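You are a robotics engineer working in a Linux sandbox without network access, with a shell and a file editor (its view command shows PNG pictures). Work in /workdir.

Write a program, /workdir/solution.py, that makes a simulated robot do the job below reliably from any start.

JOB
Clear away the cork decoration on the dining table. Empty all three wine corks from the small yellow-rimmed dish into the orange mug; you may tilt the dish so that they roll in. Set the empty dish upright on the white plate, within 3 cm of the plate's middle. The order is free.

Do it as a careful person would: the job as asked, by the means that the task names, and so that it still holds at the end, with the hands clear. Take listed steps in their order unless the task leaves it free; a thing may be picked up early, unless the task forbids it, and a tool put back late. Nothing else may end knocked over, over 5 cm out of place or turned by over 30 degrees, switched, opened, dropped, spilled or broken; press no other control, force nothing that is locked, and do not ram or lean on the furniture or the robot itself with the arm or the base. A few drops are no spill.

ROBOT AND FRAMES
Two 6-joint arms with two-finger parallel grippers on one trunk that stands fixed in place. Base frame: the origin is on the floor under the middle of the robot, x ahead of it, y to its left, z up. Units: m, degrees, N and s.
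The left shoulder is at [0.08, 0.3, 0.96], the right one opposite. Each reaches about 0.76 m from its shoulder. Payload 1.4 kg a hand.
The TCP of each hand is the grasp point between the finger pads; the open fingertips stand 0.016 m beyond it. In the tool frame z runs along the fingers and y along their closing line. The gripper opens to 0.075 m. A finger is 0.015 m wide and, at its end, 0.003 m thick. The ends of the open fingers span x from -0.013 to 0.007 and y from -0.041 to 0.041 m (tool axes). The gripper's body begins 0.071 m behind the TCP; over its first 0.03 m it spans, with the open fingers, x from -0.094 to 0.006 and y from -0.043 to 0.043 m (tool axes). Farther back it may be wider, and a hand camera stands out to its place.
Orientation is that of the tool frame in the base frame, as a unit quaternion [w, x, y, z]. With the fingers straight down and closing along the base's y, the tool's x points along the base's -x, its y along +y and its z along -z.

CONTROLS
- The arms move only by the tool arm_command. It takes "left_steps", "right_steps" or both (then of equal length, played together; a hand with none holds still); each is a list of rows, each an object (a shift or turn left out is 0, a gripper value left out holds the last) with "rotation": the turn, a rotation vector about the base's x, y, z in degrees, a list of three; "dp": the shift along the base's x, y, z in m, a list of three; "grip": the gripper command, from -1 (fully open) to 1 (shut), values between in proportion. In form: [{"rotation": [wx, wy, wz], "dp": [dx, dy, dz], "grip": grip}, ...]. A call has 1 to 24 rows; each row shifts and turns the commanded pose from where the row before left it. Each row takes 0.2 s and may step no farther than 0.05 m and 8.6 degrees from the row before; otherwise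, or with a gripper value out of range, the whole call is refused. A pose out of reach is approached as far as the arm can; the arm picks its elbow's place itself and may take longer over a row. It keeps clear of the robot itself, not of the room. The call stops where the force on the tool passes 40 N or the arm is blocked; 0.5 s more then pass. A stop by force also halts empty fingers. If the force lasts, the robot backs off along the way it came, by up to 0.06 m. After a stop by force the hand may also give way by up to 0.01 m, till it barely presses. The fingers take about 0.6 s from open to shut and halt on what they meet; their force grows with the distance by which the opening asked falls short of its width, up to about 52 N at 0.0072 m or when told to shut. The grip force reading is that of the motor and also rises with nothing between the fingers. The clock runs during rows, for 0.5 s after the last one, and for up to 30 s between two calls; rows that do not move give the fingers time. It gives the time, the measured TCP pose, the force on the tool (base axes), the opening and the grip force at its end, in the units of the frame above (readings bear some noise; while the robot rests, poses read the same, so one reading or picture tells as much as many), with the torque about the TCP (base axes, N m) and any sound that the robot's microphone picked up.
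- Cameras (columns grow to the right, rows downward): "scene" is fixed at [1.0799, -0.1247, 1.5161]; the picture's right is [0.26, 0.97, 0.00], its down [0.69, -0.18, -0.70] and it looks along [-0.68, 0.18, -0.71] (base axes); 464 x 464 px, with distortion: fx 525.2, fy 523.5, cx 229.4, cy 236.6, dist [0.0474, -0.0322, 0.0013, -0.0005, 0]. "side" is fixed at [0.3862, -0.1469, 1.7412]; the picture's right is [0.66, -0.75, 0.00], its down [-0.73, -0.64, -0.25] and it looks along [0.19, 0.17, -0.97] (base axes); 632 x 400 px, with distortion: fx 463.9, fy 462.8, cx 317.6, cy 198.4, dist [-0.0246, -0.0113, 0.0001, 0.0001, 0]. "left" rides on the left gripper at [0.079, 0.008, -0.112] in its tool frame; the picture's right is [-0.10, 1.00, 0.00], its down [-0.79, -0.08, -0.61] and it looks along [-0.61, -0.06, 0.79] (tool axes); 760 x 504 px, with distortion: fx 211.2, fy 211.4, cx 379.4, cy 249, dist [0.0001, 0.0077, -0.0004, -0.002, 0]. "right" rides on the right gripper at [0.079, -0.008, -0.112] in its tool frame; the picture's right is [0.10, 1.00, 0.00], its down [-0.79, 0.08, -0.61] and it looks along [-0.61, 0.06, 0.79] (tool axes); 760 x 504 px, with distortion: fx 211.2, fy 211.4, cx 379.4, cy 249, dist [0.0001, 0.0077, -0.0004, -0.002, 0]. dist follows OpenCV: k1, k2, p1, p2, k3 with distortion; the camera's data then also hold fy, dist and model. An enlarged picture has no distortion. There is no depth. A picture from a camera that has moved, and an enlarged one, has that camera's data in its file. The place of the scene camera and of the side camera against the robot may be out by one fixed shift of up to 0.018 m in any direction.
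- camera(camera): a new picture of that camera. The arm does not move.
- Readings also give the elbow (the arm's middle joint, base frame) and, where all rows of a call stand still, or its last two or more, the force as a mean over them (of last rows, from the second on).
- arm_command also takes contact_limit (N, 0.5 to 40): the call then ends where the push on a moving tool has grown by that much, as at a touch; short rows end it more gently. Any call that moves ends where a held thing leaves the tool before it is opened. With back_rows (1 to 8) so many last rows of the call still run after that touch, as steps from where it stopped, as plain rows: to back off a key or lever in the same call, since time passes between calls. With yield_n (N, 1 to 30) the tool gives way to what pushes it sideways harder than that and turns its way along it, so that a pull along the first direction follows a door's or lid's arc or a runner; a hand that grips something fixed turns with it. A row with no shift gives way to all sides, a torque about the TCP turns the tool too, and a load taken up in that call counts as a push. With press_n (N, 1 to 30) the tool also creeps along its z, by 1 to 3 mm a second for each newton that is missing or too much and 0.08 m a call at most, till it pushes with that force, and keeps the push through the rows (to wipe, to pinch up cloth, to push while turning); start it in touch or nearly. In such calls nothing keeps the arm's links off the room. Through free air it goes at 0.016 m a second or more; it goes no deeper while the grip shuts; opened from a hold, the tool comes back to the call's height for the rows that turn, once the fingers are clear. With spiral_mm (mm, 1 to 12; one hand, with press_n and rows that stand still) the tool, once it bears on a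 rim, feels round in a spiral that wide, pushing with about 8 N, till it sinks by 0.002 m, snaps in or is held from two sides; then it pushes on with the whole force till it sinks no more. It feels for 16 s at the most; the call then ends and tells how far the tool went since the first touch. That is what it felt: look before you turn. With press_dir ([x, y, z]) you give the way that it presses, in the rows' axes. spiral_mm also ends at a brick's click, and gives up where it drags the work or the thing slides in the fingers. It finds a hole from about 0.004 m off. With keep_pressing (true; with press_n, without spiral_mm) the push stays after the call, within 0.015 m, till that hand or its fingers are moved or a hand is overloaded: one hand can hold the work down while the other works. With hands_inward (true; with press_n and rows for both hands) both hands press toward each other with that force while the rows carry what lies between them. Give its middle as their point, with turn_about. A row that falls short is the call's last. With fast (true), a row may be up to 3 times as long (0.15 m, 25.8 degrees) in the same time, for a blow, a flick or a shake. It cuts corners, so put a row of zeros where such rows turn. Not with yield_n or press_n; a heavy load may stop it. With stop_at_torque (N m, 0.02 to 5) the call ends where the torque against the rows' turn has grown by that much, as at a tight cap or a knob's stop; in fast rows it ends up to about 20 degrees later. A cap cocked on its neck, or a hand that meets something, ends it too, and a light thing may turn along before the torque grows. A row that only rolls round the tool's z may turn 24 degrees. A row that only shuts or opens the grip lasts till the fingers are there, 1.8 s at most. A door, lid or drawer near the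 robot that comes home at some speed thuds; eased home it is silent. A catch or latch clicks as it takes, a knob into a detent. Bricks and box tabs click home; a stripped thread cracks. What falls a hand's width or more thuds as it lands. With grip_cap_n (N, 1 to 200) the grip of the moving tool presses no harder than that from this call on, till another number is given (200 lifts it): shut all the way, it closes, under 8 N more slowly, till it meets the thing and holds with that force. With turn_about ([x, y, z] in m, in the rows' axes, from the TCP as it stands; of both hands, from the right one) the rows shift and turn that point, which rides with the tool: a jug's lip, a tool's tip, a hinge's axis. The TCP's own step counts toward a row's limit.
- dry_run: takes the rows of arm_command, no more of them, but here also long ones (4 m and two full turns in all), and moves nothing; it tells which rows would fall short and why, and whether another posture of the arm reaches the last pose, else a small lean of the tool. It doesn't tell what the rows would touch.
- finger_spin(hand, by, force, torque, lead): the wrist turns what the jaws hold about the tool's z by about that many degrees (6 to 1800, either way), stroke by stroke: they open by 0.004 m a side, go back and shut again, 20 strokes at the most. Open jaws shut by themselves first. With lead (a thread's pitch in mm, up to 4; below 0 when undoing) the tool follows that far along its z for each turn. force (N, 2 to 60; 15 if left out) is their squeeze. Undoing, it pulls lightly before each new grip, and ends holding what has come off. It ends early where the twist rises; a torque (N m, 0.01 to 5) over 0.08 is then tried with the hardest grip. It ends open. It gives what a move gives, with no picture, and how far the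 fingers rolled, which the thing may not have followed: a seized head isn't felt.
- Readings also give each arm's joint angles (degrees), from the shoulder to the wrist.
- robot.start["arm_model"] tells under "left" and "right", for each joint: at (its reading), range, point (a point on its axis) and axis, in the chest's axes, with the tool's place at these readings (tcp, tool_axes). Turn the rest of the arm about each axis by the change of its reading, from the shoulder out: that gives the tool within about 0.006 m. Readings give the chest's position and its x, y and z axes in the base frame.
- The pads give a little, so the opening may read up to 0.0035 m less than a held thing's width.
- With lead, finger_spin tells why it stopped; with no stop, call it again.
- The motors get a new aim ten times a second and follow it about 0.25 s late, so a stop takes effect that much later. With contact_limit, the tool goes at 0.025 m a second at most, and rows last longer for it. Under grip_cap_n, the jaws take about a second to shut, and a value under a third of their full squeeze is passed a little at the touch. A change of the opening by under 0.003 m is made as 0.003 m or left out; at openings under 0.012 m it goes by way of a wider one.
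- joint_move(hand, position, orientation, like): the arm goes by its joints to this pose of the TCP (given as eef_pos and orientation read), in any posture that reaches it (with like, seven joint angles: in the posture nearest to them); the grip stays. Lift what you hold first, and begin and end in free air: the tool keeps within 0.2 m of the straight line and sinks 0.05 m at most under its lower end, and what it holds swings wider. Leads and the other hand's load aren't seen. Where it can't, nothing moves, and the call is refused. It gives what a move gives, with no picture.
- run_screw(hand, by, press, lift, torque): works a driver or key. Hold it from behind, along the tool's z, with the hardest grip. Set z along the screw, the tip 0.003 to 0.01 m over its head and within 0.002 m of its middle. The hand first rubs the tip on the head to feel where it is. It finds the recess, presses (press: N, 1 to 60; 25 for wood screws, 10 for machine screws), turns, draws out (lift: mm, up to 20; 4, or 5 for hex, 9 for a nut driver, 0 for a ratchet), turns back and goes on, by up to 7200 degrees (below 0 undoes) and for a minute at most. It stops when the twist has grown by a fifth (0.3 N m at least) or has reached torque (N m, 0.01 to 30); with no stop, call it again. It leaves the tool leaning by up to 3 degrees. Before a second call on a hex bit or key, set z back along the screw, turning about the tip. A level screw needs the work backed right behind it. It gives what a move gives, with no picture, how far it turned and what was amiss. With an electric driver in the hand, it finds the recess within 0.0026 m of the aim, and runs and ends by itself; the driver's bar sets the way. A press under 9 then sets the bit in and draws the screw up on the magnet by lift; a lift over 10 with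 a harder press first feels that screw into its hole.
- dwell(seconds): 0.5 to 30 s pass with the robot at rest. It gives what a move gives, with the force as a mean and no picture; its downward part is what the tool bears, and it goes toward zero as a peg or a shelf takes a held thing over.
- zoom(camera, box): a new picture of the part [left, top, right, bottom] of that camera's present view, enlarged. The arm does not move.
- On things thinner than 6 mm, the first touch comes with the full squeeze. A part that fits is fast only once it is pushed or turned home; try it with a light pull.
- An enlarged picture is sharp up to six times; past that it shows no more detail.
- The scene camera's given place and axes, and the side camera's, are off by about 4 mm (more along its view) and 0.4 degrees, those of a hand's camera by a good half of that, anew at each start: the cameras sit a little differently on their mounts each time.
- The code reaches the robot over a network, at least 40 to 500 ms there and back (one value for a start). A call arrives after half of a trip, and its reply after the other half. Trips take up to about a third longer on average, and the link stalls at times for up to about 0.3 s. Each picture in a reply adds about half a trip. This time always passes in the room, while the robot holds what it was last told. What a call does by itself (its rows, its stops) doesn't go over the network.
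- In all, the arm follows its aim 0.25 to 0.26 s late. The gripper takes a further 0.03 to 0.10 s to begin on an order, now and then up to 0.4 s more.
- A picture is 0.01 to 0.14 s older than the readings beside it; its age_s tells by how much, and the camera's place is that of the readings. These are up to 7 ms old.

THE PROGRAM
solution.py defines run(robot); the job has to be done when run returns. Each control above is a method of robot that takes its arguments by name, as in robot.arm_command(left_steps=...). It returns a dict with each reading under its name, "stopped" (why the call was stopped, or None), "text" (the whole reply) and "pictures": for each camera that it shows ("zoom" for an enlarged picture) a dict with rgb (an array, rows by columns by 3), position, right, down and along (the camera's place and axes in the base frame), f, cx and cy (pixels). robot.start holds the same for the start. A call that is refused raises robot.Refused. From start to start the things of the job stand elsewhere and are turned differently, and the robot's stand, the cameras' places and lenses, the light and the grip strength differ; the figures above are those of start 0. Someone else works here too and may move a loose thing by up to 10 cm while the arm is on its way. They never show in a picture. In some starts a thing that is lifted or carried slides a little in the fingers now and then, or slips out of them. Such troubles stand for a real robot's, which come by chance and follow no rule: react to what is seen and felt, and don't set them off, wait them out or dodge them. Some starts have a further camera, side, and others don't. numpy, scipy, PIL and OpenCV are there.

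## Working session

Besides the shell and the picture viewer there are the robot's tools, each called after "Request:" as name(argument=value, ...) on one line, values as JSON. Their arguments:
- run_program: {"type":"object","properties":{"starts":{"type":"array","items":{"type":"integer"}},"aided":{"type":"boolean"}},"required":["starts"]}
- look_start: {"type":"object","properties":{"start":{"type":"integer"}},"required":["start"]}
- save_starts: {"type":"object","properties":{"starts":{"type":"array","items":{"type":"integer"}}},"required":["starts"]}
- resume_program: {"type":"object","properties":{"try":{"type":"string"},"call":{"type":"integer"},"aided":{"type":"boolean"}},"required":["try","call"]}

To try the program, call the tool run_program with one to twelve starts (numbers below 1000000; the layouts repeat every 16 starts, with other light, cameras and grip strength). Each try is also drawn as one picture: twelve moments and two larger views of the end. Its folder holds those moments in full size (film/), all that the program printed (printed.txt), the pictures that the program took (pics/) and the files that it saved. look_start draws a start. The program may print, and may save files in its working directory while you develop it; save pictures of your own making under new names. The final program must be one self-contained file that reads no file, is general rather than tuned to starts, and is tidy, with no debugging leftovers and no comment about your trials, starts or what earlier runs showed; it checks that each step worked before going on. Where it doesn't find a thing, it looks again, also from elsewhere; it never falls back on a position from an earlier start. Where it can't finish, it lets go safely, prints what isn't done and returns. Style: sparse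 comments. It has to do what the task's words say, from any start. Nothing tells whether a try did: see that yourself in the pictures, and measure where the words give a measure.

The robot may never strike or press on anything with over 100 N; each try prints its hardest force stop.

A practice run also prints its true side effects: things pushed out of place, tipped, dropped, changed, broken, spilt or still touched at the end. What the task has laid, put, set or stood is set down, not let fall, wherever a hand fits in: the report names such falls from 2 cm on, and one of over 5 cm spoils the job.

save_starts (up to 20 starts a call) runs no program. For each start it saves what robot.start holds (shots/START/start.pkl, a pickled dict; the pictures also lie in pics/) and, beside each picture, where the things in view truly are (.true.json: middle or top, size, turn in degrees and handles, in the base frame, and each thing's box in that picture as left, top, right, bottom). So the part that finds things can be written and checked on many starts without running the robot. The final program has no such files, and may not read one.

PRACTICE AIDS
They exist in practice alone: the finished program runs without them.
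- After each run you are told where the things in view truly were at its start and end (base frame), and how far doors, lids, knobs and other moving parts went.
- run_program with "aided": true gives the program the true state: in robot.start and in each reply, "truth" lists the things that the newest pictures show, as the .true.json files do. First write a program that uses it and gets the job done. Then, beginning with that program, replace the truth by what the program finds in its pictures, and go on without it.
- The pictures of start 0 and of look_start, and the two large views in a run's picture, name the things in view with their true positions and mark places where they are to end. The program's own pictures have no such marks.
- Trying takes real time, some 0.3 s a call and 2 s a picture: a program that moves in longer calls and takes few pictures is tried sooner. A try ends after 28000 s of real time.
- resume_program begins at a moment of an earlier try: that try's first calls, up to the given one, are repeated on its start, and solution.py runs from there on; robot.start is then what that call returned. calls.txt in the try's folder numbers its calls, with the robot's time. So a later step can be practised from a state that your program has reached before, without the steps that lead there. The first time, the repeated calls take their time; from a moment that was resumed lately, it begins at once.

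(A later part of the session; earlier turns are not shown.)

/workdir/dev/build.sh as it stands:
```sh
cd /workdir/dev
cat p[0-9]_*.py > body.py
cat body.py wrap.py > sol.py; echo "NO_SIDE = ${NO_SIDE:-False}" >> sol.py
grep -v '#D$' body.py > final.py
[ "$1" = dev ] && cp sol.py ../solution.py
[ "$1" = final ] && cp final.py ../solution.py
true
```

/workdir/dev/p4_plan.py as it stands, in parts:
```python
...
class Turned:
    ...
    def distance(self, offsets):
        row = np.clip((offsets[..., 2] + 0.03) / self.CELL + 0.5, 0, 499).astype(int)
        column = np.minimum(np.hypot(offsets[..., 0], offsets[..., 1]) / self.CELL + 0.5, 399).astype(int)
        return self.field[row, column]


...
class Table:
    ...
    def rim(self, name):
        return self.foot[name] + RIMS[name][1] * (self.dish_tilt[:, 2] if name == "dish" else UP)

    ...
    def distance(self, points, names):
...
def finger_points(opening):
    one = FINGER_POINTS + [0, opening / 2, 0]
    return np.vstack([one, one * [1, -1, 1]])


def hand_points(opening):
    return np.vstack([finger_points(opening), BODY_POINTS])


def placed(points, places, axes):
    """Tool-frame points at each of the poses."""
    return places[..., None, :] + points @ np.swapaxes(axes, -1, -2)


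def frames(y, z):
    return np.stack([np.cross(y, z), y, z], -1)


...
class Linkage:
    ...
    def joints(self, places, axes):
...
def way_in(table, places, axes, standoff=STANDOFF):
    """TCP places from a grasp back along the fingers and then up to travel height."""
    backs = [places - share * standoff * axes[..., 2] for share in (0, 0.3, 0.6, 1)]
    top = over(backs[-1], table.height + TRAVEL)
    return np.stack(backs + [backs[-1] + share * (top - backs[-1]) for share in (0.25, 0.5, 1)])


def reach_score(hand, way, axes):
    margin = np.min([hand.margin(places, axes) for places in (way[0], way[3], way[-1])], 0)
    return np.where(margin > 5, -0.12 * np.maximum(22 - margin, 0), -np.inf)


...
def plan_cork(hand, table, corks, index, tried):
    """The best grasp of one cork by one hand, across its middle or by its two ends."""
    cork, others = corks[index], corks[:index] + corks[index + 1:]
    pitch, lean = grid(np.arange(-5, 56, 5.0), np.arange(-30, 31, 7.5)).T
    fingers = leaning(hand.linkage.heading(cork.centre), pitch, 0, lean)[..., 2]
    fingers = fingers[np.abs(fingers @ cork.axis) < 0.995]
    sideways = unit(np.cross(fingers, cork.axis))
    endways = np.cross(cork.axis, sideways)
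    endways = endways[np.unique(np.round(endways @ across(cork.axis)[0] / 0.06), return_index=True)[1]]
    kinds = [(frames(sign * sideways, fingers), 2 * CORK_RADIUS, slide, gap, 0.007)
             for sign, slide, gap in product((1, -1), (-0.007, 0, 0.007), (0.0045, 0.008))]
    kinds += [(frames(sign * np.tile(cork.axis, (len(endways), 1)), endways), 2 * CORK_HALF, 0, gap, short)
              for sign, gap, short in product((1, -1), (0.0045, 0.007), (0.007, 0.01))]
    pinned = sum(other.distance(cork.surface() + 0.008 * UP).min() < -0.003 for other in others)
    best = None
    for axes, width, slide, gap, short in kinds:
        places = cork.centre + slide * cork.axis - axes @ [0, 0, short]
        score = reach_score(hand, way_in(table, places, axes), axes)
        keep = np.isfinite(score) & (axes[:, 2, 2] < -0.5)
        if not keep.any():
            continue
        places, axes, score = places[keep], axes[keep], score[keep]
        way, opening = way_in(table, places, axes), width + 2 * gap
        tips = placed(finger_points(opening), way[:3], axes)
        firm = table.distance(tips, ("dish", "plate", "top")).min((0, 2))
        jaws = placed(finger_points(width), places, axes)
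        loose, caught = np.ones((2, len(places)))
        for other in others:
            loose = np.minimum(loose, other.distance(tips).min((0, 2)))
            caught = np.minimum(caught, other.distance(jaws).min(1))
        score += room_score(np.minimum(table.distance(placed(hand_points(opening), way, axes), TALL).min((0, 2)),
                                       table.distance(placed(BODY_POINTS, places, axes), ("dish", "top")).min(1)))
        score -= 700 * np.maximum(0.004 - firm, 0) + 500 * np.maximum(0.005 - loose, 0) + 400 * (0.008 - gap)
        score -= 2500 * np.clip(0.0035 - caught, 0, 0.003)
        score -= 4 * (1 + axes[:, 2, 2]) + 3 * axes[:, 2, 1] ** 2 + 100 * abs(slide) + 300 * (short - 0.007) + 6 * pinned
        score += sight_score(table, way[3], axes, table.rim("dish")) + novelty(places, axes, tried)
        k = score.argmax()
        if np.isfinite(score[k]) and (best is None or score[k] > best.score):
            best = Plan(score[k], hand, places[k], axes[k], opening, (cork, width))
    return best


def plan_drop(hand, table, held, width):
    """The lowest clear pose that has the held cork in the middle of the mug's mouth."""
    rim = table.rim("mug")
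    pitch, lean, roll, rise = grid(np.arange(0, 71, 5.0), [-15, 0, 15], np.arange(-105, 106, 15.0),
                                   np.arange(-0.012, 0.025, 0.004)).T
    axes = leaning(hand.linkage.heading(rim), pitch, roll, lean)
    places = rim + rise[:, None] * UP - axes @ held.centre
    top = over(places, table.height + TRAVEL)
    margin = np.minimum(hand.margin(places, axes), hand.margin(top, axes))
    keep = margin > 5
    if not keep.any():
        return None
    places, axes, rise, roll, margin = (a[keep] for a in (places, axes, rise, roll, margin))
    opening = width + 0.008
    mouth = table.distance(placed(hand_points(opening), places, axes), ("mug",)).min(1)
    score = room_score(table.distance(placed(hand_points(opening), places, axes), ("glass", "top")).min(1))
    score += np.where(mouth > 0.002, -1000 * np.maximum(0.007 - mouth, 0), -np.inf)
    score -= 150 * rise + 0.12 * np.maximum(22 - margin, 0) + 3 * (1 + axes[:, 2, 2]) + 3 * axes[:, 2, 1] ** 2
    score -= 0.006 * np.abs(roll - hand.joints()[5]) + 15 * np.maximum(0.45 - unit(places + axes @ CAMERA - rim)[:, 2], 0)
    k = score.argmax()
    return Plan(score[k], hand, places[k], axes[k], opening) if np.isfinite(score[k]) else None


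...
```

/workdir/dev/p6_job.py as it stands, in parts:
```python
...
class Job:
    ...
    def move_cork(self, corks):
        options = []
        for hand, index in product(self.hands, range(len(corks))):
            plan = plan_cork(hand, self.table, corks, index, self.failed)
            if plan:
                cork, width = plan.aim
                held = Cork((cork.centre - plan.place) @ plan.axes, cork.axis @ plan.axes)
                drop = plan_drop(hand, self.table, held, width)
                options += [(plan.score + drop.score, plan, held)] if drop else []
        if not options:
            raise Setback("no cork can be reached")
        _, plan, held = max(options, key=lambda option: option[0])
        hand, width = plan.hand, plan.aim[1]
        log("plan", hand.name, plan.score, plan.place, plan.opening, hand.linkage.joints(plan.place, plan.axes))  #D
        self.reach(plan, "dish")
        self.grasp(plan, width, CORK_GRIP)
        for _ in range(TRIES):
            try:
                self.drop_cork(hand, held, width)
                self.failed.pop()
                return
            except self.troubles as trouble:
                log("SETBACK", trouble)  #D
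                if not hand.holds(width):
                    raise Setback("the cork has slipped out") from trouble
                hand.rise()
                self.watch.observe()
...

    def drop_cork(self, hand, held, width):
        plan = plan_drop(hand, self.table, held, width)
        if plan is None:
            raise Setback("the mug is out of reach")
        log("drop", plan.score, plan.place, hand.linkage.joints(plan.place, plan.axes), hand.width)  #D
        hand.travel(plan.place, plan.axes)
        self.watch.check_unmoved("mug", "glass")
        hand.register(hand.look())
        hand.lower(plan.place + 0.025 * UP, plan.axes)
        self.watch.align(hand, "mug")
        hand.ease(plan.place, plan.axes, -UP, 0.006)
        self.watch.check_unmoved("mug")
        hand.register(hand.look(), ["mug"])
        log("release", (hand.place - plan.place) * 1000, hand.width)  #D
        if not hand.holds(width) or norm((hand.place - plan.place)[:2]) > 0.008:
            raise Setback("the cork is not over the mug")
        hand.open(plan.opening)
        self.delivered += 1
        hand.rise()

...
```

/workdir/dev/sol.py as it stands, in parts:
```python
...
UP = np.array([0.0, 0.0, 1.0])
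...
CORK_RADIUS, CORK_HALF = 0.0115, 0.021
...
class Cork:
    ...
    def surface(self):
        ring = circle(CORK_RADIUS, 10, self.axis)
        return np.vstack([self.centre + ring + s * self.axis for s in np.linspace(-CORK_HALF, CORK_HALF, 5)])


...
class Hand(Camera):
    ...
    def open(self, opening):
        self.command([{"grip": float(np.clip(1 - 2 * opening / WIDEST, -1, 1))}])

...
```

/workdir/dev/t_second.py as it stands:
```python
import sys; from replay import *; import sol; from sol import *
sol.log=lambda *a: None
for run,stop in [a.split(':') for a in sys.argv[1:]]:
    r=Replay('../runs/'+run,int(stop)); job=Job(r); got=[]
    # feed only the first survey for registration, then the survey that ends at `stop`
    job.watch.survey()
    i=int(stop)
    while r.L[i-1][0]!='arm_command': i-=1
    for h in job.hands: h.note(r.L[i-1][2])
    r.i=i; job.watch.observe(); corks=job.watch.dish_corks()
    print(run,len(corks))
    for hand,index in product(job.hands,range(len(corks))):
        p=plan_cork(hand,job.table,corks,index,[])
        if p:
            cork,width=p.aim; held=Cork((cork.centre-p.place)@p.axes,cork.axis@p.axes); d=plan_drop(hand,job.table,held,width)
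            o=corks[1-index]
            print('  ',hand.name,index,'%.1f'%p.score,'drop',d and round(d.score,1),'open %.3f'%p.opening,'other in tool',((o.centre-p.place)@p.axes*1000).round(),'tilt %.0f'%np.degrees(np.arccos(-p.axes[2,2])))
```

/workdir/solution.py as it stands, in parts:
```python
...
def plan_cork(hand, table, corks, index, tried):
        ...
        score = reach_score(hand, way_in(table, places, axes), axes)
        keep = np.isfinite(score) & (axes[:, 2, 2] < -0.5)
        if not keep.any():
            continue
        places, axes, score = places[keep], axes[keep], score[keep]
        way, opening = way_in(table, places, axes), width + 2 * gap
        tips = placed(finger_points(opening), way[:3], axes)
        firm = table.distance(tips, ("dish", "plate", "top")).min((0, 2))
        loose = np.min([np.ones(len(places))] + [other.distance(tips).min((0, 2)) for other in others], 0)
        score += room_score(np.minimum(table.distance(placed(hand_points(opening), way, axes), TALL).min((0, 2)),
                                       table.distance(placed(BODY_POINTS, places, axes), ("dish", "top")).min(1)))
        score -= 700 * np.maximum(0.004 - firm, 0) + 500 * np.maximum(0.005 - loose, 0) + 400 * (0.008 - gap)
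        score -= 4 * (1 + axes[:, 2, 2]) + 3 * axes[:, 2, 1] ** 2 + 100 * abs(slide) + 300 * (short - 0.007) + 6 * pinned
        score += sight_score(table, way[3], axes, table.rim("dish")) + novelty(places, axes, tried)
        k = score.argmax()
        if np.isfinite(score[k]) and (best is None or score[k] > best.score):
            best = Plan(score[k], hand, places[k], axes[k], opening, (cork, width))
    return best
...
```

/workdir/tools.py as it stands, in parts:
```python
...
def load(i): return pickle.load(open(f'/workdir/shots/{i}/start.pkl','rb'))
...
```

```bash
cd /workdir/dev; python3 - <<'E'
p=open('p4_plan.py').read()
old=p[p.index("    kinds = [(frames(sign * sideways"):p.index("        score = reach_score(hand, way_in(table, places, axes), axes)\n        keep = np.isfinite(score) & (axes[:, 2, 2]")]
new='''    kinds = [(frames(sign * sideways, fingers), 2 * CORK_RADIUS, slide, 0, gap, 0.007)
             for sign, slide, gap in product((1, -1), (-0.007, 0, 0.007), (0.0045, 0.008))]
    kinds += [(frames(sign * np.tile(cork.axis, (len(endways), 1)), endways), 2 * CORK_HALF, 0, aside, gap, short)
              for sign, aside, gap, short in product((1, -1), (-0.008, -0.004, 0, 0.004), (0.0045, 0.007), (0.007, 0.01))]
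    pinned = sum(other.distance(cork.surface() + 0.008 * UP).min() < -0.003 for other in others)
    best = None
    for axes, width, slide, aside, gap, short in kinds:
        places = cork.centre + slide * cork.axis - axes @ [aside, 0, short]
'''
p=p.replace(old,new)
p=p.replace("score -= 2500 * np.clip(0.0035 - caught, 0, 0.003)","score -= 1500 * np.clip(0.008 - caught, 0, 0.008) + 150 * abs(aside)")
open('p4_plan.py','w').write(p)
p=open('t_second.py').read()
p=p.replace("'other in tool'","'own',(held.centre*1000).round(),'caught %.1f'%(1000*o.distance(placed(finger_points(width),p.place,p.axes)).min()),'firm %.1f'%(1000*job.table.distance(placed(finger_points(p.opening),p.place,p.axes),('dish',)).min()),'other'")
open('t_second.py','w').write(p)
E
sh build.sh; python3 t_second.py 009_start19:70 009_start24:72 009_start26:69 009_start28:70 009_start29:72 009_start5:67
```

```text
009_start19 2
   right 0 -9.0 drop -2.5 open 0.056 own [4. 0. 7.] caught 6.2 firm -2.1 other [26.  8. -1.] tilt 32
   right 1 -6.6 drop -2.8 open 0.056 own [-4.  0. 10.] caught 8.4 firm -2.1 other [-26.  -8.  16.] tilt 27
   left 0 -14.2 drop -6.8 open 0.056 own [-8.  0. 10.] caught 4.6 firm -1.8 other [-30.  -8.   4.] tilt 29
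   left 1 -7.0 drop -6.6 open 0.056 own [ 4. -0.  7.] caught 8.6 firm -2.1 other [27.  8.  9.] tilt 16
009_start24 2
   right 0 -6.6 drop -2.5 open 0.056 own [-4.  0. 10.] caught 8.9 firm -2.2 other [-25.  -7.  18.] tilt 25
   right 1 -10.0 drop -2.2 open 0.056 own [4. 0. 7.] caught 5.3 firm -2.2 other [24.  7. -3.] tilt 31
   left 0 -5.6 drop -3.6 open 0.056 own [ 4. -0.  7.] caught 8.5 firm -1.8 other [27.  7.  6.] tilt 3
   left 1 -6.8 drop -3.6 open 0.056 own [ 4. -0.  7.] caught 7.8 firm -2.1 other [27.  7.  6.] tilt 7
009_start26 2
   right 0 -9.9 drop -2.4 open 0.056 own [4. 0. 7.] caught 5.3 firm -2.1 other [25. 10. -1.] tilt 34
   right 1 -6.9 drop -2.8 open 0.056 own [-4.  0. 10.] caught 8.3 firm -2.1 other [-26.  -9.  17.] tilt 30
   left 0 -23.5 drop -8.1 open 0.039 own [ 6. -0.  3.] caught -5.5 firm -1.8 other [ 19. -20.   5.] tilt 33
   left 1 -24.3 drop -7.7 open 0.039 own [-0. -0.  7.] caught -6.4 firm -2.5 other [-11.  22.   6.] tilt 26
009_start28 2
   right 0 -9.2 drop -2.3 open 0.056 own [4. 0. 7.] caught 5.9 firm -2.1 other [25.  9. -2.] tilt 34
   right 1 -6.9 drop -2.8 open 0.056 own [-4.  0. 10.] caught 8.7 firm -1.8 other [-26.  -8.  16.] tilt 29
   left 0 -23.3 drop -4.1 open 0.039 own [6. 0. 4.] caught -5.4 firm -1.8 other [ 20. -20.  10.] tilt 33
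   left 1 -23.5 drop -3.9 open 0.039 own [ 0. -0.  7.] caught -4.7 firm -1.0 other [-9. 23.  5.] tilt 15
009_start29 2
   right 0 -6.6 drop -2.8 open 0.056 own [-4.  0. 10.] caught 8.3 firm -2.1 other [-26. -10.  17.] tilt 26
   right 1 -10.0 drop -2.3 open 0.056 own [4. 0. 7.] caught 5.4 firm -2.1 other [25. 10. -1.] tilt 29
   left 0 -7.2 drop -6.9 open 0.056 own [4. 0. 7.] caught 8.3 firm -1.8 other [26. 10. 10.] tilt 16
   left 1 -10.9 drop -6.8 open 0.056 own [-8.  0. 10.] caught 6.6 firm -2.1 other [-30. -10.   7.] tilt 14
009_start5 2
   right 0 -25.2 drop 1.7 open 0.039 own [0. 0. 7.] caught -6.7 firm -3.0 other [-8. 21. -2.] tilt 30
   right 1 -13.4 drop -2.5 open 0.056 own [-4. -0.  7.] caught 7.7 firm -3.0 other [-25.  -8.  17.] tilt 35
   left 0 -8.9 drop -1.9 open 0.056 own [ 4. -0. 10.] caught 8.0 firm -2.1 other [27.  8.  8.] tilt 14
   left 1 -9.9 drop -2.5 open 0.056 own [-8. -0. 10.] caught 9.9 firm -2.6 other [-31.  -8.  11.] tilt 13
```

```bash
cd /workdir/dev; python3 - <<'E'
p=open('p4_plan.py').read()
a=p.index("    kinds = [(frames(sign * sideways"); b=p.index("        score = reach_score(hand, way_in(table, places, axes), axes)\n        keep = np.isfinite(score) & (axes[:, 2, 2]")
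p=p[:a]+'''    kinds = [(frames(sign * sideways, fingers), 2 * CORK_RADIUS, slide, gap, 0.007)
             for sign, slide, gap in product((1, -1), (-0.007, 0, 0.007), (0.0045, 0.008))]
    kinds += [(frames(sign * np.tile(cork.axis, (len(endways), 1)), endways), 2 * CORK_HALF, 0, gap, short)
              for sign, gap, short in product((1, -1), (0.0045, 0.007), (0.007, 0.01))]
    pinned = sum(other.distance(cork.surface() + 0.008 * UP).min() < -0.003 for other in others)
    best = None
    for axes, width, slide, gap, short in kinds:
        places = cork.centre + slide * cork.axis - axes @ [0, 0, short]
'''+p[b:]
p=p.replace("        score -= 1500 * np.clip(0.008 - caught, 0, 0.008) + 150 * abs(aside)\n","")
p=p.replace("""        jaws = placed(finger_points(width), places, axes)
        loose, caught = np.ones((2, len(places)))
        for other in others:
            loose = np.minimum(loose, other.distance(tips).min((0, 2)))
            caught = np.minimum(caught, other.distance(jaws).min(1))
""","""        loose = np.min([np.ones(len(places))] + [other.distance(tips).min((0, 2)) for other in others], 0)
""")
p=p.replace('''def plan_drop(hand, table, held, width):
    """The lowest clear pose that has the held cork in the middle of the mug's mouth."""''','''def load_of(plan, corks):
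    """Points, in the tool frame, of the cork aimed at and of any neighbour that the same grasp may catch."""
    cork, width = plan.aim
    jaws = placed(finger_points(width), plan.place, plan.axes)
    caught = [other for other in corks if other is cork or width > 2 * CORK_RADIUS and other.distance(jaws).min() < 0.008
              and abs(other.axis @ cork.axis) > 0.9]
    return (np.vstack([other.surface() for other in caught]) - plan.place) @ plan.axes


def plan_drop(hand, table, load, width):
    """The lowest clear pose that has the load in the middle of the mug's mouth."""''')
p=p.replace("axes @ held.centre\n    top","axes @ load.mean(0)\n    top")
p=p.replace('''table.distance(placed(hand_points(opening), places, axes), ("mug",)).min(1)''','''table.distance(placed(np.vstack([hand_points(opening), load]), places, axes), ("mug",)).min(1)''')
open('p4_plan.py','w').write(p)
p=open('p6_job.py').read()
p=p.replace("""                cork, width = plan.aim
                held = Cork((cork.centre - plan.place) @ plan.axes, cork.axis @ plan.axes)
                drop = plan_drop(hand, self.table, held, width)
                options += [(plan.score + drop.score, plan, held)] if drop else []""","""                load = load_of(plan, corks)
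                drop = plan_drop(hand, self.table, load, plan.aim[1])
                options += [(plan.score + drop.score, plan, load)] if drop else []""")
p=p.replace("_, plan, held = max(options","_, plan, load = max(options").replace("self.drop_cork(hand, held, width)","self.drop_cork(hand, load, width)").replace("def drop_cork(self, hand, held, width):\n        plan = plan_drop(hand, self.table, held, width)","def drop_cork(self, hand, load, width):\n        plan = plan_drop(hand, self.table, load, width)")
open('p6_job.py','w').write(p)
p=open('t_second.py').read()
a=p.index("            cork,width=p.aim")
p=p[:a]+'''            load=load_of(p,corks); d=plan_drop(hand,job.table,load,p.aim[1])
            print('  ',hand.name,index,'%.1f'%p.score,len(load),'drop',d and (round(d.score,1),round(1000*((d.place+d.axes@load.mean(0))[2]-job.table.rim('mug')[2])),hand.linkage.joints(d.place,d.axes).round(), round(np.degrees(np.arccos(-d.axes[2,2])))))
'''
open('t_second.py','w').write(p)
E
sh build.sh; python3 t_second.py 009_start19:70 009_start24:72 009_start26:69 009_start5:67; grep " drop " ../runs/009_start19/log.txt
```

```text
009_start19 2
   right 0 -6.8 100 drop (np.float64(-3.5), 20, array([19., 40., 64., 40., -0., -0.]), 35)
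   right 1 -5.9 100 drop (np.float64(-3.1), 16, array([19., 40., 65., 45., -0., 15.]), 30)
   left 0 -10.4 100 drop (np.float64(-7.0), 24, array([-44.,  54.,  55.,  21.,  -3.,  88.]), 50)
   left 1 -6.4 100 drop (np.float64(-5.4), 16, array([-40.,  53.,  55.,  22., -15., -75.]), 52)
009_start24 2
   right 0 -5.5 100 drop (np.float64(-2.8), 16, array([27., 39., 66., 50., -0., 14.]), 25)
   right 1 -7.1 100 drop (np.float64(-3.2), 16, array([27., 40., 66., 45., -0., -0.]), 30)
   left 0 -5.2 100 drop (np.float64(-3.8), 12, array([-35.,  43.,  68.,  24.,   3., -42.]), 45)
   left 1 -6.8 100 drop (np.float64(-3.9), 20, array([-41.,  48.,  53.,  39.,  -1.,  13.]), 40)
009_start26 2
   right 0 -7.2 100 drop (np.float64(-3.5), 20, array([14., 46., 55., 44., -0., -0.]), 35)
   right 1 -6.0 100 drop (np.float64(-3.0), 16, array([ 10.,  47.,  54.,  50., -17.,  -4.]), 33)
   left 0 -11.5 50 drop (np.float64(-8.1), 20, array([-41.,  62.,  51.,   8.,  15.,  90.]), 61)
   left 1 -12.3 50 drop (np.float64(-7.7), 20, array([-36.,  63.,  54.,  -1.,   4., -88.]), 65)
009_start5 2
   right 0 -13.2 50 drop (np.float64(1.7), -12, array([40., 48., 53., 64.,  0.,  0.]), 15)
   right 1 -13.8 50 drop (np.float64(1.7), -12, array([40., 48., 53., 64.,  0.,  0.]), 15)
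   left 0 -9.1 100 drop (np.float64(-3.2), 20, array([-38.,  40.,  59.,  60.,  -0.,  -0.]), 20)
   left 1 -8.7 100 drop (np.float64(-2.8), 16, array([-42.,  41.,  60.,  65., -16., -19.]), 21)
35 drop -0.2900 [0.5578 -0.1270 0.8476] [17.6 45.8 58.7 50.9 -15.7 -46.7] 0.0221
93 drop -2.8 [0.5566 -0.1255 0.8675] [19.3 42.6 60.4 47.0 -0.0017 -0.0030] 0.0422
```

```bash
cd /workdir/dev; sh build.sh dev; for s in $(ls ../shots | sort -n); do echo -n "$s:$(ls ../shots/$s/pics | grep -c side.png) "; done; echo; for d in ../runs/009*; do echo -n "$(basename $d):$(grep -c 'register side' $d/log.txt) "; done
```

```text
0:1 1:1 2:1 3:1 4:1 5:1 6:1 7:1 8:1 9:1 10:1 11:1 12:1 13:1 14:1 15:1 100:1 101:1 102:1 103:1 104:1 105:1 106:1 107:1 108:1 109:1 110:1 111:1 112:1 113:1 114:1 115:1 116:1 117:1 118:1 119:1 
009_start17:1 009_start18:1 009_start19:1 009_start20:1 009_start24:1 009_start25:1 009_start26:1 009_start28:1 009_start29:1 009_start5:1 009_start6:1 009_start7:1 
```

Request:
run_program(starts=[30,31,32,33,34,35,36,37,38,39,40,41])

```text
start 30: the program ran to its end; ended at 247 s after 263 calls; force stops 0; side effects: none; picture: runs/010_start30/film.png
truly, at the start (base frame, m): wine cork middle [0.475, 0.061, 0.768], turned 43.0 degrees; mug middle [0.542, -0.113, 0.795], turned -101.0 degrees; wine cork middle [0.498, 0.039, 0.786], turned 53.0 degrees; wine cork middle [0.496, 0.071, 0.772], turned 43.0 degrees; small dish middle [0.481, 0.057, 0.765], turned 45.0 degrees; side plate middle [0.655, 0.248, 0.762], turned -57.0 degrees; tumbler middle [0.449, 0.258, 0.8], turned 45.0 degrees; spoon middle [0.385, 0.372, 0.752], turned -135.0 degrees
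truly, at the end (base frame, m): wine cork middle [0.536, -0.102, 0.767], turned -133.0 degrees; mug middle [0.542, -0.113, 0.795], turned -101.0 degrees; wine cork middle [0.554, -0.085, 0.767], turned -131.0 degrees; wine cork middle [0.551, -0.099, 0.786], turned 48.0 degrees; small dish middle [0.656, 0.251, 0.77], turned 32.0 degrees; side plate middle [0.655, 0.248, 0.762], turned -57.0 degrees; tumbler middle [0.449, 0.258, 0.8], turned 45.0 degrees; spoon middle [0.385, 0.372, 0.752], turned -135.0 degrees; dinner plate middle [0.502, 0.488, 0.762], turned 45.0 degrees
truly, parts that move: nutcracker lever turns from 0 (shut) to 60 (open) degrees: 0.1 at the start, 0.1 to 0.1 on the way, 0.1 at the end

start 31: the program ran to its end; ended at 219 s after 196 calls; force stops 0; side effects: none; picture: runs/010_start31/film.png
truly, at the start (base frame, m): wine cork middle [0.439, 0.096, 0.768], turned 43.0 degrees; mug middle [0.551, -0.109, 0.795], turned 175.0 degrees; wine cork middle [0.463, 0.075, 0.786], turned 53.0 degrees; wine cork middle [0.461, 0.106, 0.772], turned 43.0 degrees; small dish middle [0.446, 0.092, 0.765], turned 45.0 degrees; side plate middle [0.566, 0.225, 0.762], turned -34.0 degrees; tumbler middle [0.414, 0.293, 0.8], turned 45.0 degrees; spoon middle [0.349, 0.407, 0.752], turned -135.0 degrees; dinner plate middle [0.467, 0.523, 0.762], turned 45.0 degrees
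truly, at the end (base frame, m): wine cork middle [0.557, -0.108, 0.79], turned 148.0 degrees; mug middle [0.551, -0.109, 0.795], turned 175.0 degrees; wine cork middle [0.586, -0.106, 0.778], turned -60.0 degrees; small dish middle [0.568, 0.226, 0.77], turned 47.0 degrees; side plate middle [0.566, 0.225, 0.762], turned -34.0 degrees; tumbler middle [0.414, 0.293, 0.8], turned 45.0 degrees; spoon middle [0.349, 0.407, 0.752], turned -135.0 degrees; dinner plate middle [0.467, 0.523, 0.762], turned 45.0 degrees; nutcracker lever middle [0.809, 0.139, 0.925], turned to 0.1 degrees (shut 0.0, open 60.0)
truly, parts that move: nutcracker lever turns from 0 (shut) to 60 (open) degrees: 0.1 at the start, 0.1 to 0.1 on the way, 0.1 at the end

start 32: the program ran to its end; ended at 283 s after 198 calls; force stops 0; side effects: none; picture: runs/010_start32/film.png
truly, at the start (base frame, m): wine cork middle [0.51, 0.025, 0.768], turned 43.0 degrees; mug middle [0.595, -0.195, 0.795], turned -156.0 degrees; wine cork middle [0.533, 0.004, 0.786], turned 53.0 degrees; wine cork middle [0.531, 0.036, 0.772], turned 43.0 degrees; small dish middle [0.516, 0.021, 0.765], turned 45.0 degrees; side plate middle [0.699, 0.166, 0.762], turned 46.0 degrees; tumbler middle [0.484, 0.223, 0.8], turned 45.0 degrees; spoon middle [0.42, 0.337, 0.752], turned -135.0 degrees
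truly, at the end (base frame, m): wine cork middle [0.605, -0.174, 0.809], turned -67.0 degrees; mug middle [0.595, -0.195, 0.795], turned -156.0 degrees; wine cork middle [0.602, -0.203, 0.777], turned 3.0 degrees; wine cork middle [0.614, -0.183, 0.777], turned 18.0 degrees; small dish middle [0.701, 0.168, 0.77], turned 46.0 degrees; side plate middle [0.699, 0.166, 0.762], turned 45.0 degrees; tumbler middle [0.484, 0.223, 0.8], turned 45.0 degrees; spoon middle [0.42, 0.337, 0.752], turned -135.0 degrees; dinner plate middle [0.537, 0.453, 0.762], turned 45.0 degrees
truly, parts that move: nutcracker lever turns from 0 (shut) to 60 (open) degrees: 0.1 at the start, 0.1 to 0.1 on the way, 0.1 at the end

start 33: the program ran to its end; ended at 332 s after 259 calls; force stops 0; side effects: none; picture: runs/010_start33/film.png
truly, at the start (base frame, m): wine cork middle [0.475, 0.061, 0.768], turned 43.0 degrees; mug middle [0.498, -0.113, 0.795], turned 156.0 degrees; wine cork middle [0.498, 0.039, 0.786], turned 53.0 degrees; wine cork middle [0.496, 0.071, 0.772], turned 43.0 degrees; small dish middle [0.481, 0.057, 0.765], turned 45.0 degrees; side plate middle [0.588, 0.197, 0.762], turned 48.0 degrees; tumbler middle [0.449, 0.258, 0.8], turned 45.0 degrees; spoon middle [0.385, 0.372, 0.752], turned -135.0 degrees
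truly, at the end (base frame, m): wine cork middle [0.496, -0.13, 0.777], turned -11.0 degrees; mug middle [0.498, -0.113, 0.795], turned 156.0 degrees; wine cork middle [0.52, -0.109, 0.768], turned -112.0 degrees; wine cork middle [0.519, -0.141, 0.777], turned -121.0 degrees; small dish middle [0.59, 0.198, 0.77], turned 38.0 degrees; side plate middle [0.588, 0.197, 0.762], turned 48.0 degrees; tumbler middle [0.449, 0.258, 0.8], turned 45.0 degrees; spoon middle [0.385, 0.372, 0.752], turned -135.0 degrees; dinner plate middle [0.502, 0.488, 0.762], turned 45.0 degrees
truly, parts that move: nutcracker lever turns from 0 (shut) to 60 (open) degrees: 0.1 at the start, 0.1 to 0.1 on the way, 0.1 at the end

start 34: the program ran to its end; ended at 189 s after 192 calls; force stops 0; side effects: none; picture: runs/010_start34/film.png
truly, at the start (base frame, m): wine cork middle [0.475, 0.061, 0.768], turned 43.0 degrees; mug middle [0.549, -0.044, 0.795], turned -157.0 degrees; wine cork middle [0.498, 0.039, 0.786], turned 53.0 degrees; wine cork middle [0.496, 0.071, 0.772], turned 43.0 degrees; small dish middle [0.481, 0.057, 0.765], turned 45.0 degrees; side plate middle [0.653, 0.235, 0.762], turned 127.0 degrees; tumbler middle [0.449, 0.258, 0.8], turned 45.0 degrees; spoon middle [0.385, 0.372, 0.752], turned -135.0 degrees
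truly, at the end (base frame, m): wine cork middle [0.555, -0.04, 0.79], turned 6.0 degrees; mug middle [0.549, -0.044, 0.795], turned -157.0 degrees; wine cork middle [0.553, -0.039, 0.767], turned 15.0 degrees; wine cork middle [0.576, -0.033, 0.767], turned 17.0 degrees; small dish middle [0.658, 0.236, 0.77], turned 48.0 degrees; side plate middle [0.653, 0.235, 0.762], turned 127.0 degrees; tumbler middle [0.449, 0.258, 0.8], turned 45.0 degrees; spoon middle [0.385, 0.372, 0.752], turned -135.0 degrees; dinner plate middle [0.502, 0.488, 0.762], turned 45.0 degrees
truly, parts that move: nutcracker lever turns from 0 (shut) to 60 (open) degrees: 0.1 at the start, 0.1 to 0.1 on the way, 0.1 at the end

start 35: the program ran to its end; ended at 275 s after 250 calls; force stops 0; side effects: none; picture: runs/010_start35/film.png
truly, at the start (base frame, m): wine cork middle [0.475, 0.061, 0.768], turned 43.0 degrees; mug middle [0.57, -0.108, 0.795], turned 133.0 degrees; wine cork middle [0.498, 0.039, 0.786], turned 53.0 degrees; wine cork middle [0.496, 0.071, 0.772], turned 43.0 degrees; small dish middle [0.481, 0.057, 0.765], turned 45.0 degrees; side plate middle [0.636, 0.221, 0.762], turned 146.0 degrees; tumbler middle [0.449, 0.258, 0.8], turned 45.0 degrees; spoon middle [0.385, 0.372, 0.752], turned -135.0 degrees
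truly, at the end (base frame, m): wine cork middle [0.602, -0.115, 0.777], turned -171.0 degrees; mug middle [0.57, -0.108, 0.795], turned 133.0 degrees; wine cork middle [0.571, -0.129, 0.777], turned -35.0 degrees; wine cork middle [0.584, -0.101, 0.777], turned 86.0 degrees; small dish middle [0.639, 0.221, 0.77], turned 40.0 degrees; side plate middle [0.636, 0.221, 0.762], turned 146.0 degrees; tumbler middle [0.449, 0.258, 0.8], turned 45.0 degrees; spoon middle [0.385, 0.372, 0.752], turned -135.0 degrees; dinner plate middle [0.502, 0.488, 0.762], turned 45.0 degrees
truly, parts that move: nutcracker lever turns from 0 (shut) to 60 (open) degrees: 0.1 at the start, 0.1 to 0.1 on the way, 0.1 at the end

start 36: the program ran to its end; ended at 211 s after 190 calls; force stops 0; side effects: none; picture: runs/010_start36/film.png
truly, at the start (base frame, m): wine cork middle [0.475, 0.06, 0.768], turned 43.0 degrees; mug middle [0.404, -0.047, 0.795], turned 126.0 degrees; wine cork middle [0.498, 0.039, 0.786], turned 53.0 degrees; wine cork middle [0.496, 0.071, 0.772], turned 43.0 degrees; small dish middle [0.481, 0.056, 0.765], turned 45.0 degrees; side plate middle [0.642, 0.229, 0.762], turned 148.0 degrees; tumbler middle [0.449, 0.258, 0.8], turned 45.0 degrees; spoon middle [0.385, 0.372, 0.752], turned -135.0 degrees
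truly, at the end (base frame, m): wine cork middle [0.434, -0.054, 0.777], turned -61.0 degrees; mug middle [0.404, -0.047, 0.795], turned 126.0 degrees; wine cork middle [0.407, -0.056, 0.767], turned -13.0 degrees; wine cork middle [0.429, -0.076, 0.777], turned -84.0 degrees; small dish middle [0.643, 0.231, 0.77], turned 49.0 degrees; side plate middle [0.642, 0.229, 0.762], turned 148.0 degrees; tumbler middle [0.449, 0.258, 0.8], turned 45.0 degrees; spoon middle [0.385, 0.372, 0.752], turned -135.0 degrees; dinner plate middle [0.502, 0.488, 0.762], turned 45.0 degrees
truly, parts that move: nutcracker lever turns from 0 (shut) to 60 (open) degrees: 0.1 at the start, 0.1 to 0.1 on the way, 0.1 at the end

start 37: the program ran to its end; ended at 312 s after 308 calls; force stops 0; side effects: none; picture: runs/010_start37/film.png
truly, at the start (base frame, m): wine cork middle [0.475, 0.131, 0.768], turned 43.0 degrees; mug middle [0.436, -0.011, 0.795], turned -83.0 degrees; wine cork middle [0.498, 0.11, 0.786], turned 53.0 degrees; wine cork middle [0.496, 0.142, 0.772], turned 43.0 degrees; small dish middle [0.481, 0.127, 0.765], turned 45.0 degrees; side plate middle [0.656, 0.305, 0.762], turned 122.0 degrees; tumbler middle [0.449, 0.329, 0.8], turned 45.0 degrees; spoon middle [0.385, 0.443, 0.752], turned -135.0 degrees
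truly, at the end (base frame, m): wine cork middle [0.426, -0.005, 0.788], turned -135.0 degrees; mug middle [0.436, -0.011, 0.795], turned -83.0 degrees; wine cork middle [0.433, 0.016, 0.776], turned 25.0 degrees; wine cork middle [0.446, 0.007, 0.795], turned -65.0 degrees; small dish middle [0.655, 0.306, 0.77], turned 50.0 degrees; side plate middle [0.656, 0.305, 0.762], turned 122.0 degrees; tumbler middle [0.449, 0.329, 0.8], turned 45.0 degrees; spoon middle [0.385, 0.443, 0.752], turned -135.0 degrees
truly, parts that move: nutcracker lever turns from 0 (shut) to 60 (open) degrees: 0.1 at the start, 0.1 to 0.1 on the way, 0.1 at the end
Setback: the cork has slipped out

start 38: the program ran to its end; ended at 235 s after 246 calls; force stops 0; side effects: none; picture: runs/010_start38/film.png
truly, at the start (base frame, m): wine cork middle [0.545, -0.01, 0.768], turned 43.0 degrees; mug middle [0.622, -0.184, 0.795], turned 79.0 degrees; wine cork middle [0.569, -0.031, 0.786], turned 53.0 degrees; wine cork middle [0.567, 0.0, 0.772], turned 43.0 degrees; small dish middle [0.552, -0.014, 0.765], turned 45.0 degrees; side plate middle [0.709, 0.152, 0.762], turned 146.0 degrees; tumbler middle [0.52, 0.187, 0.8], turned 45.0 degrees; spoon middle [0.455, 0.301, 0.752], turned -135.0 degrees
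truly, at the end (base frame, m): wine cork middle [0.62, -0.206, 0.808], turned 85.0 degrees; mug middle [0.622, -0.184, 0.795], turned 79.0 degrees; wine cork middle [0.613, -0.222, 0.777], turned 16.0 degrees; wine cork middle [0.626, -0.191, 0.777], turned 14.0 degrees; small dish middle [0.713, 0.152, 0.77], turned 35.0 degrees; side plate middle [0.709, 0.152, 0.762], turned 146.0 degrees; tumbler middle [0.52, 0.187, 0.8], turned 45.0 degrees; spoon middle [0.455, 0.301, 0.752], turned -135.0 degrees; dinner plate middle [0.573, 0.417, 0.762], turned 45.0 degrees
truly, parts that move: nutcracker lever turns from 0 (shut) to 60 (open) degrees: 0.1 at the start, 0.1 to 0.1 on the way, 0.1 at the end

start 39: the program ran to its end; ended at 347 s after 272 calls; force stops 0; side effects: none; picture: runs/010_start39/film.png
truly, at the start (base frame, m): wine cork middle [0.51, 0.096, 0.768], turned 43.0 degrees; mug middle [0.487, -0.044, 0.795], turned -55.0 degrees; wine cork middle [0.533, 0.075, 0.786], turned 53.0 degrees; wine cork middle [0.531, 0.106, 0.772], turned 43.0 degrees; small dish middle [0.516, 0.092, 0.765], turned 45.0 degrees; side plate middle [0.652, 0.253, 0.762], turned 134.0 degrees; tumbler middle [0.484, 0.293, 0.8], turned 45.0 degrees; spoon middle [0.42, 0.407, 0.752], turned -135.0 degrees
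truly, at the end (base frame, m): wine cork middle [0.498, -0.03, 0.777], turned -142.0 degrees; mug middle [0.487, -0.044, 0.795], turned -55.0 degrees; wine cork middle [0.472, -0.022, 0.767], turned 9.0 degrees; wine cork middle [0.469, -0.041, 0.789], turned -158.0 degrees; small dish middle [0.654, 0.252, 0.77], turned 42.0 degrees; side plate middle [0.652, 0.253, 0.762], turned 134.0 degrees; tumbler middle [0.484, 0.293, 0.8], turned 45.0 degrees; spoon middle [0.42, 0.407, 0.752], turned -135.0 degrees; dinner plate middle [0.537, 0.523, 0.762], turned 45.0 degrees
truly, parts that move: nutcracker lever turns from 0 (shut) to 60 (open) degrees: 0.1 at the start, 0.1 to 0.1 on the way, 0.1 at the end
Setback: the dish has moved

start 40: the program ran to its end; ended at 268 s after 256 calls; force stops 0; side effects: none; picture: runs/010_start40/film.png
truly, at the start (base frame, m): wine cork middle [0.439, 0.096, 0.768], turned 43.0 degrees; mug middle [0.511, -0.06, 0.795], turned 126.0 degrees; wine cork middle [0.463, 0.075, 0.786], turned 53.0 degrees; wine cork middle [0.461, 0.106, 0.772], turned 43.0 degrees; small dish middle [0.446, 0.092, 0.765], turned 45.0 degrees; side plate middle [0.594, 0.221, 0.762], turned -49.0 degrees; tumbler middle [0.414, 0.293, 0.8], turned 45.0 degrees; spoon middle [0.349, 0.407, 0.752], turned -135.0 degrees
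truly, at the end (base frame, m): wine cork middle [0.507, -0.077, 0.782], turned 22.0 degrees; mug middle [0.511, -0.06, 0.795], turned 126.0 degrees; wine cork middle [0.525, -0.068, 0.767], turned -4.0 degrees; wine cork middle [0.531, -0.074, 0.792], turned -83.0 degrees; small dish middle [0.596, 0.221, 0.77], turned 43.0 degrees; side plate middle [0.594, 0.221, 0.762], turned -49.0 degrees; tumbler middle [0.414, 0.293, 0.8], turned 45.0 degrees; spoon middle [0.349, 0.407, 0.752], turned -135.0 degrees; dinner plate middle [0.467, 0.523, 0.762], turned 45.0 degrees; nutcracker lever middle [0.809, 0.139, 0.925], turned to 0.1 degrees (shut 0.0, open 60.0)
truly, parts that move: nutcracker lever turns from 0 (shut) to 60 (open) degrees: 0.1 at the start, 0.1 to 0.1 on the way, 0.1 at the end

start 41: the program ran to its end; ended at 308 s after 276 calls; force stops 0; side effects: none; picture: runs/010_start41/film.png
truly, at the start (base frame, m): wine cork middle [0.51, 0.025, 0.768], turned 43.0 degrees; mug middle [0.574, -0.179, 0.795], turned 54.0 degrees; wine cork middle [0.533, 0.004, 0.786], turned 53.0 degrees; wine cork middle [0.531, 0.036, 0.772], turned 43.0 degrees; small dish middle [0.516, 0.021, 0.765], turned 45.0 degrees; side plate middle [0.636, 0.133, 0.762], turned 143.0 degrees; tumbler middle [0.484, 0.223, 0.8], turned 45.0 degrees; spoon middle [0.42, 0.337, 0.752], turned -135.0 degrees
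truly, at the end (base frame, m): wine cork middle [0.576, -0.199, 0.767], turned 159.0 degrees; mug middle [0.574, -0.179, 0.795], turned 54.0 degrees; wine cork middle [0.555, -0.187, 0.767], turned -25.0 degrees; wine cork middle [0.562, -0.202, 0.786], turned -24.0 degrees; small dish middle [0.639, 0.134, 0.77], turned 37.0 degrees; side plate middle [0.636, 0.133, 0.762], turned 143.0 degrees; tumbler middle [0.484, 0.223, 0.8], turned 45.0 degrees; spoon middle [0.42, 0.337, 0.752], turned -135.0 degrees; dinner plate middle [0.537, 0.453, 0.762], turned 45.0 degrees
truly, parts that move: nutcracker lever turns from 0 (shut) to 60 (open) degrees: 0.1 at the start, 0.1 to 0.1 on the way, 0.1 at the end
```

```bash
cd /workdir; grep -E "SETBACK|STOPPED|HEARD|DONE|Trace|cpu" runs/010_*/log.txt | cut -c1-250; grep -E "corks|plan|shut|release|drop|SETB|STOP" runs/010_start37/log.txt | cut -c1-220
```

```text
runs/010_start30/log.txt:263 DONE 3
runs/010_start30/log.txt:263 cpu 20.5
runs/010_start31/log.txt:196 DONE 2
runs/010_start31/log.txt:196 cpu 20.0
runs/010_start32/log.txt:198 DONE 2
runs/010_start32/log.txt:198 cpu 15.8
runs/010_start33/log.txt:259 DONE 3
runs/010_start33/log.txt:259 cpu 23.3
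runs/010_start34/log.txt:192 DONE 2
runs/010_start34/log.txt:192 cpu 18.3
runs/010_start35/log.txt:250 DONE 3
runs/010_start35/log.txt:250 cpu 23.5
runs/010_start36/log.txt:190 DONE 2
runs/010_start36/log.txt:190 cpu 22.1
runs/010_start37/log.txt:87 STOPPED stopped in row 4 (right hand): the held thing left the tool; the commanded pose is now the measured one
runs/010_start37/log.txt:87 SETBACK right hand: stopped in row 4 (right hand): the held thing left the tool; the commanded pose is now the measured one
runs/010_start37/log.txt:88 SETBACK the cork has slipped out
runs/010_start37/log.txt:144 SETBACK the mug is not where it was
runs/010_start37/log.txt:308 DONE 3
runs/010_start37/log.txt:308 cpu 29.5
runs/010_start38/log.txt:246 DONE 3
runs/010_start38/log.txt:246 cpu 20.9
runs/010_start39/log.txt:184 SETBACK the dish has moved
runs/010_start39/log.txt:272 DONE 3
runs/010_start39/log.txt:272 cpu 30.2
runs/010_start40/log.txt:256 DONE 3
runs/010_start40/log.txt:256 cpu 21.9
runs/010_start41/log.txt:112 SETBACK the mug is not where it was
runs/010_start41/log.txt:276 DONE 3
runs/010_start41/log.txt:276 cpu 25.0
15 corks 3 0.0046 (([0.4941 0.1377 0.7681] [-0.6958 0.7143 0.0746]) ([0.4960 0.1068 0.7830] [-0.5815 0.5707 0.5798]) ([0.4733 0.1276 0.7643] [0.7040 -0.6976 -0.1332]))
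15 plan left -1.25 [0.4923 0.1094 0.7884] 0.0390 [-24.5 34.2 101.8 3.9 7.1 36.9]
34 shut 0.0221
35 drop 1.6 [0.4330 0.0045 0.8321] [-36.8 44.0 63.4 58.1 15.5 46.8] 0.0221
54 release [-1.9 0.0695 -1.17] 0.0221
67 corks 3 0.0077 (([0.4928 0.1379 0.7677] [-0.6981 0.7094 0.0970]) ([0.4710 0.1280 0.7646] [0.6982 -0.7067 -0.1145]))
67 plan right -13.3 [0.4904 0.1354 0.7737] 0.0390 [50.0 65.2 45.1 39.8 2.4 -82.4]
85 shut 0.0196
86 drop 1.5 [0.4334 -0.0002 0.8323] [38.0 47.3 56.9 66.0 -15.2 -61.0] 0.0196
87 STOPPED stopped in row 4 (right hand): the held thing left the tool; the commanded pose is now the measured one
87 SETBACK right hand: stopped in row 4 (right hand): the held thing left the tool; the commanded pose is now the measured one
88 SETBACK the cork has slipped out
106 corks 4 0.0131 (([0.4913 0.1375 0.7651] [-0.7019 0.7091 0.0675]) ([0.4681 0.1200 0.7643] [-0.5040 0.8618 0.0573]))
106 plan left -5.4 [0.4666 0.1188 0.7710] 0.0560 [-25.0 49.2 68.3 56.1 -14.7 -54.1]
128 shut 0.0421
129 drop -3.2 [0.4167 -0.0021 0.8625] [-41.9 40.3 62.6 63.0 -15.8 -48.3] 0.0421
144 SETBACK the mug is not where it was
151 drop -3.2 [0.4167 -0.0021 0.8625] [-41.9 40.3 62.6 63.0 -15.8 -48.3] 0.0421
169 release [-0.7654 1.37 -0.5184] 0.0421
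182 corks 4 0.0106 (([0.4778 0.1398 0.7648] [-0.6613 0.7491 0.0392]))
182 plan left -4.4 [0.4766 0.1402 0.7717] 0.0390 [-23.6 49.3 68.4 52.3 -0.4525 25.6]
204 shut 0.0221
205 drop 1.6 [0.4318 0.0031 0.8324] [-40.0 46.5 58.7 59.8 -0.3561 13.7] 0.0221
225 release [-0.9335 -0.1079 -0.8880] 0.0221
238 corks 4 0.0000 ()
238 plan dish left -0.5611 [0.4234 0.1443 0.7740] [-17.3 27.0 117.5 9.5 -1.07 -92.2]
257 shut 0.0043
308 corks 4 0.0000 ()
```

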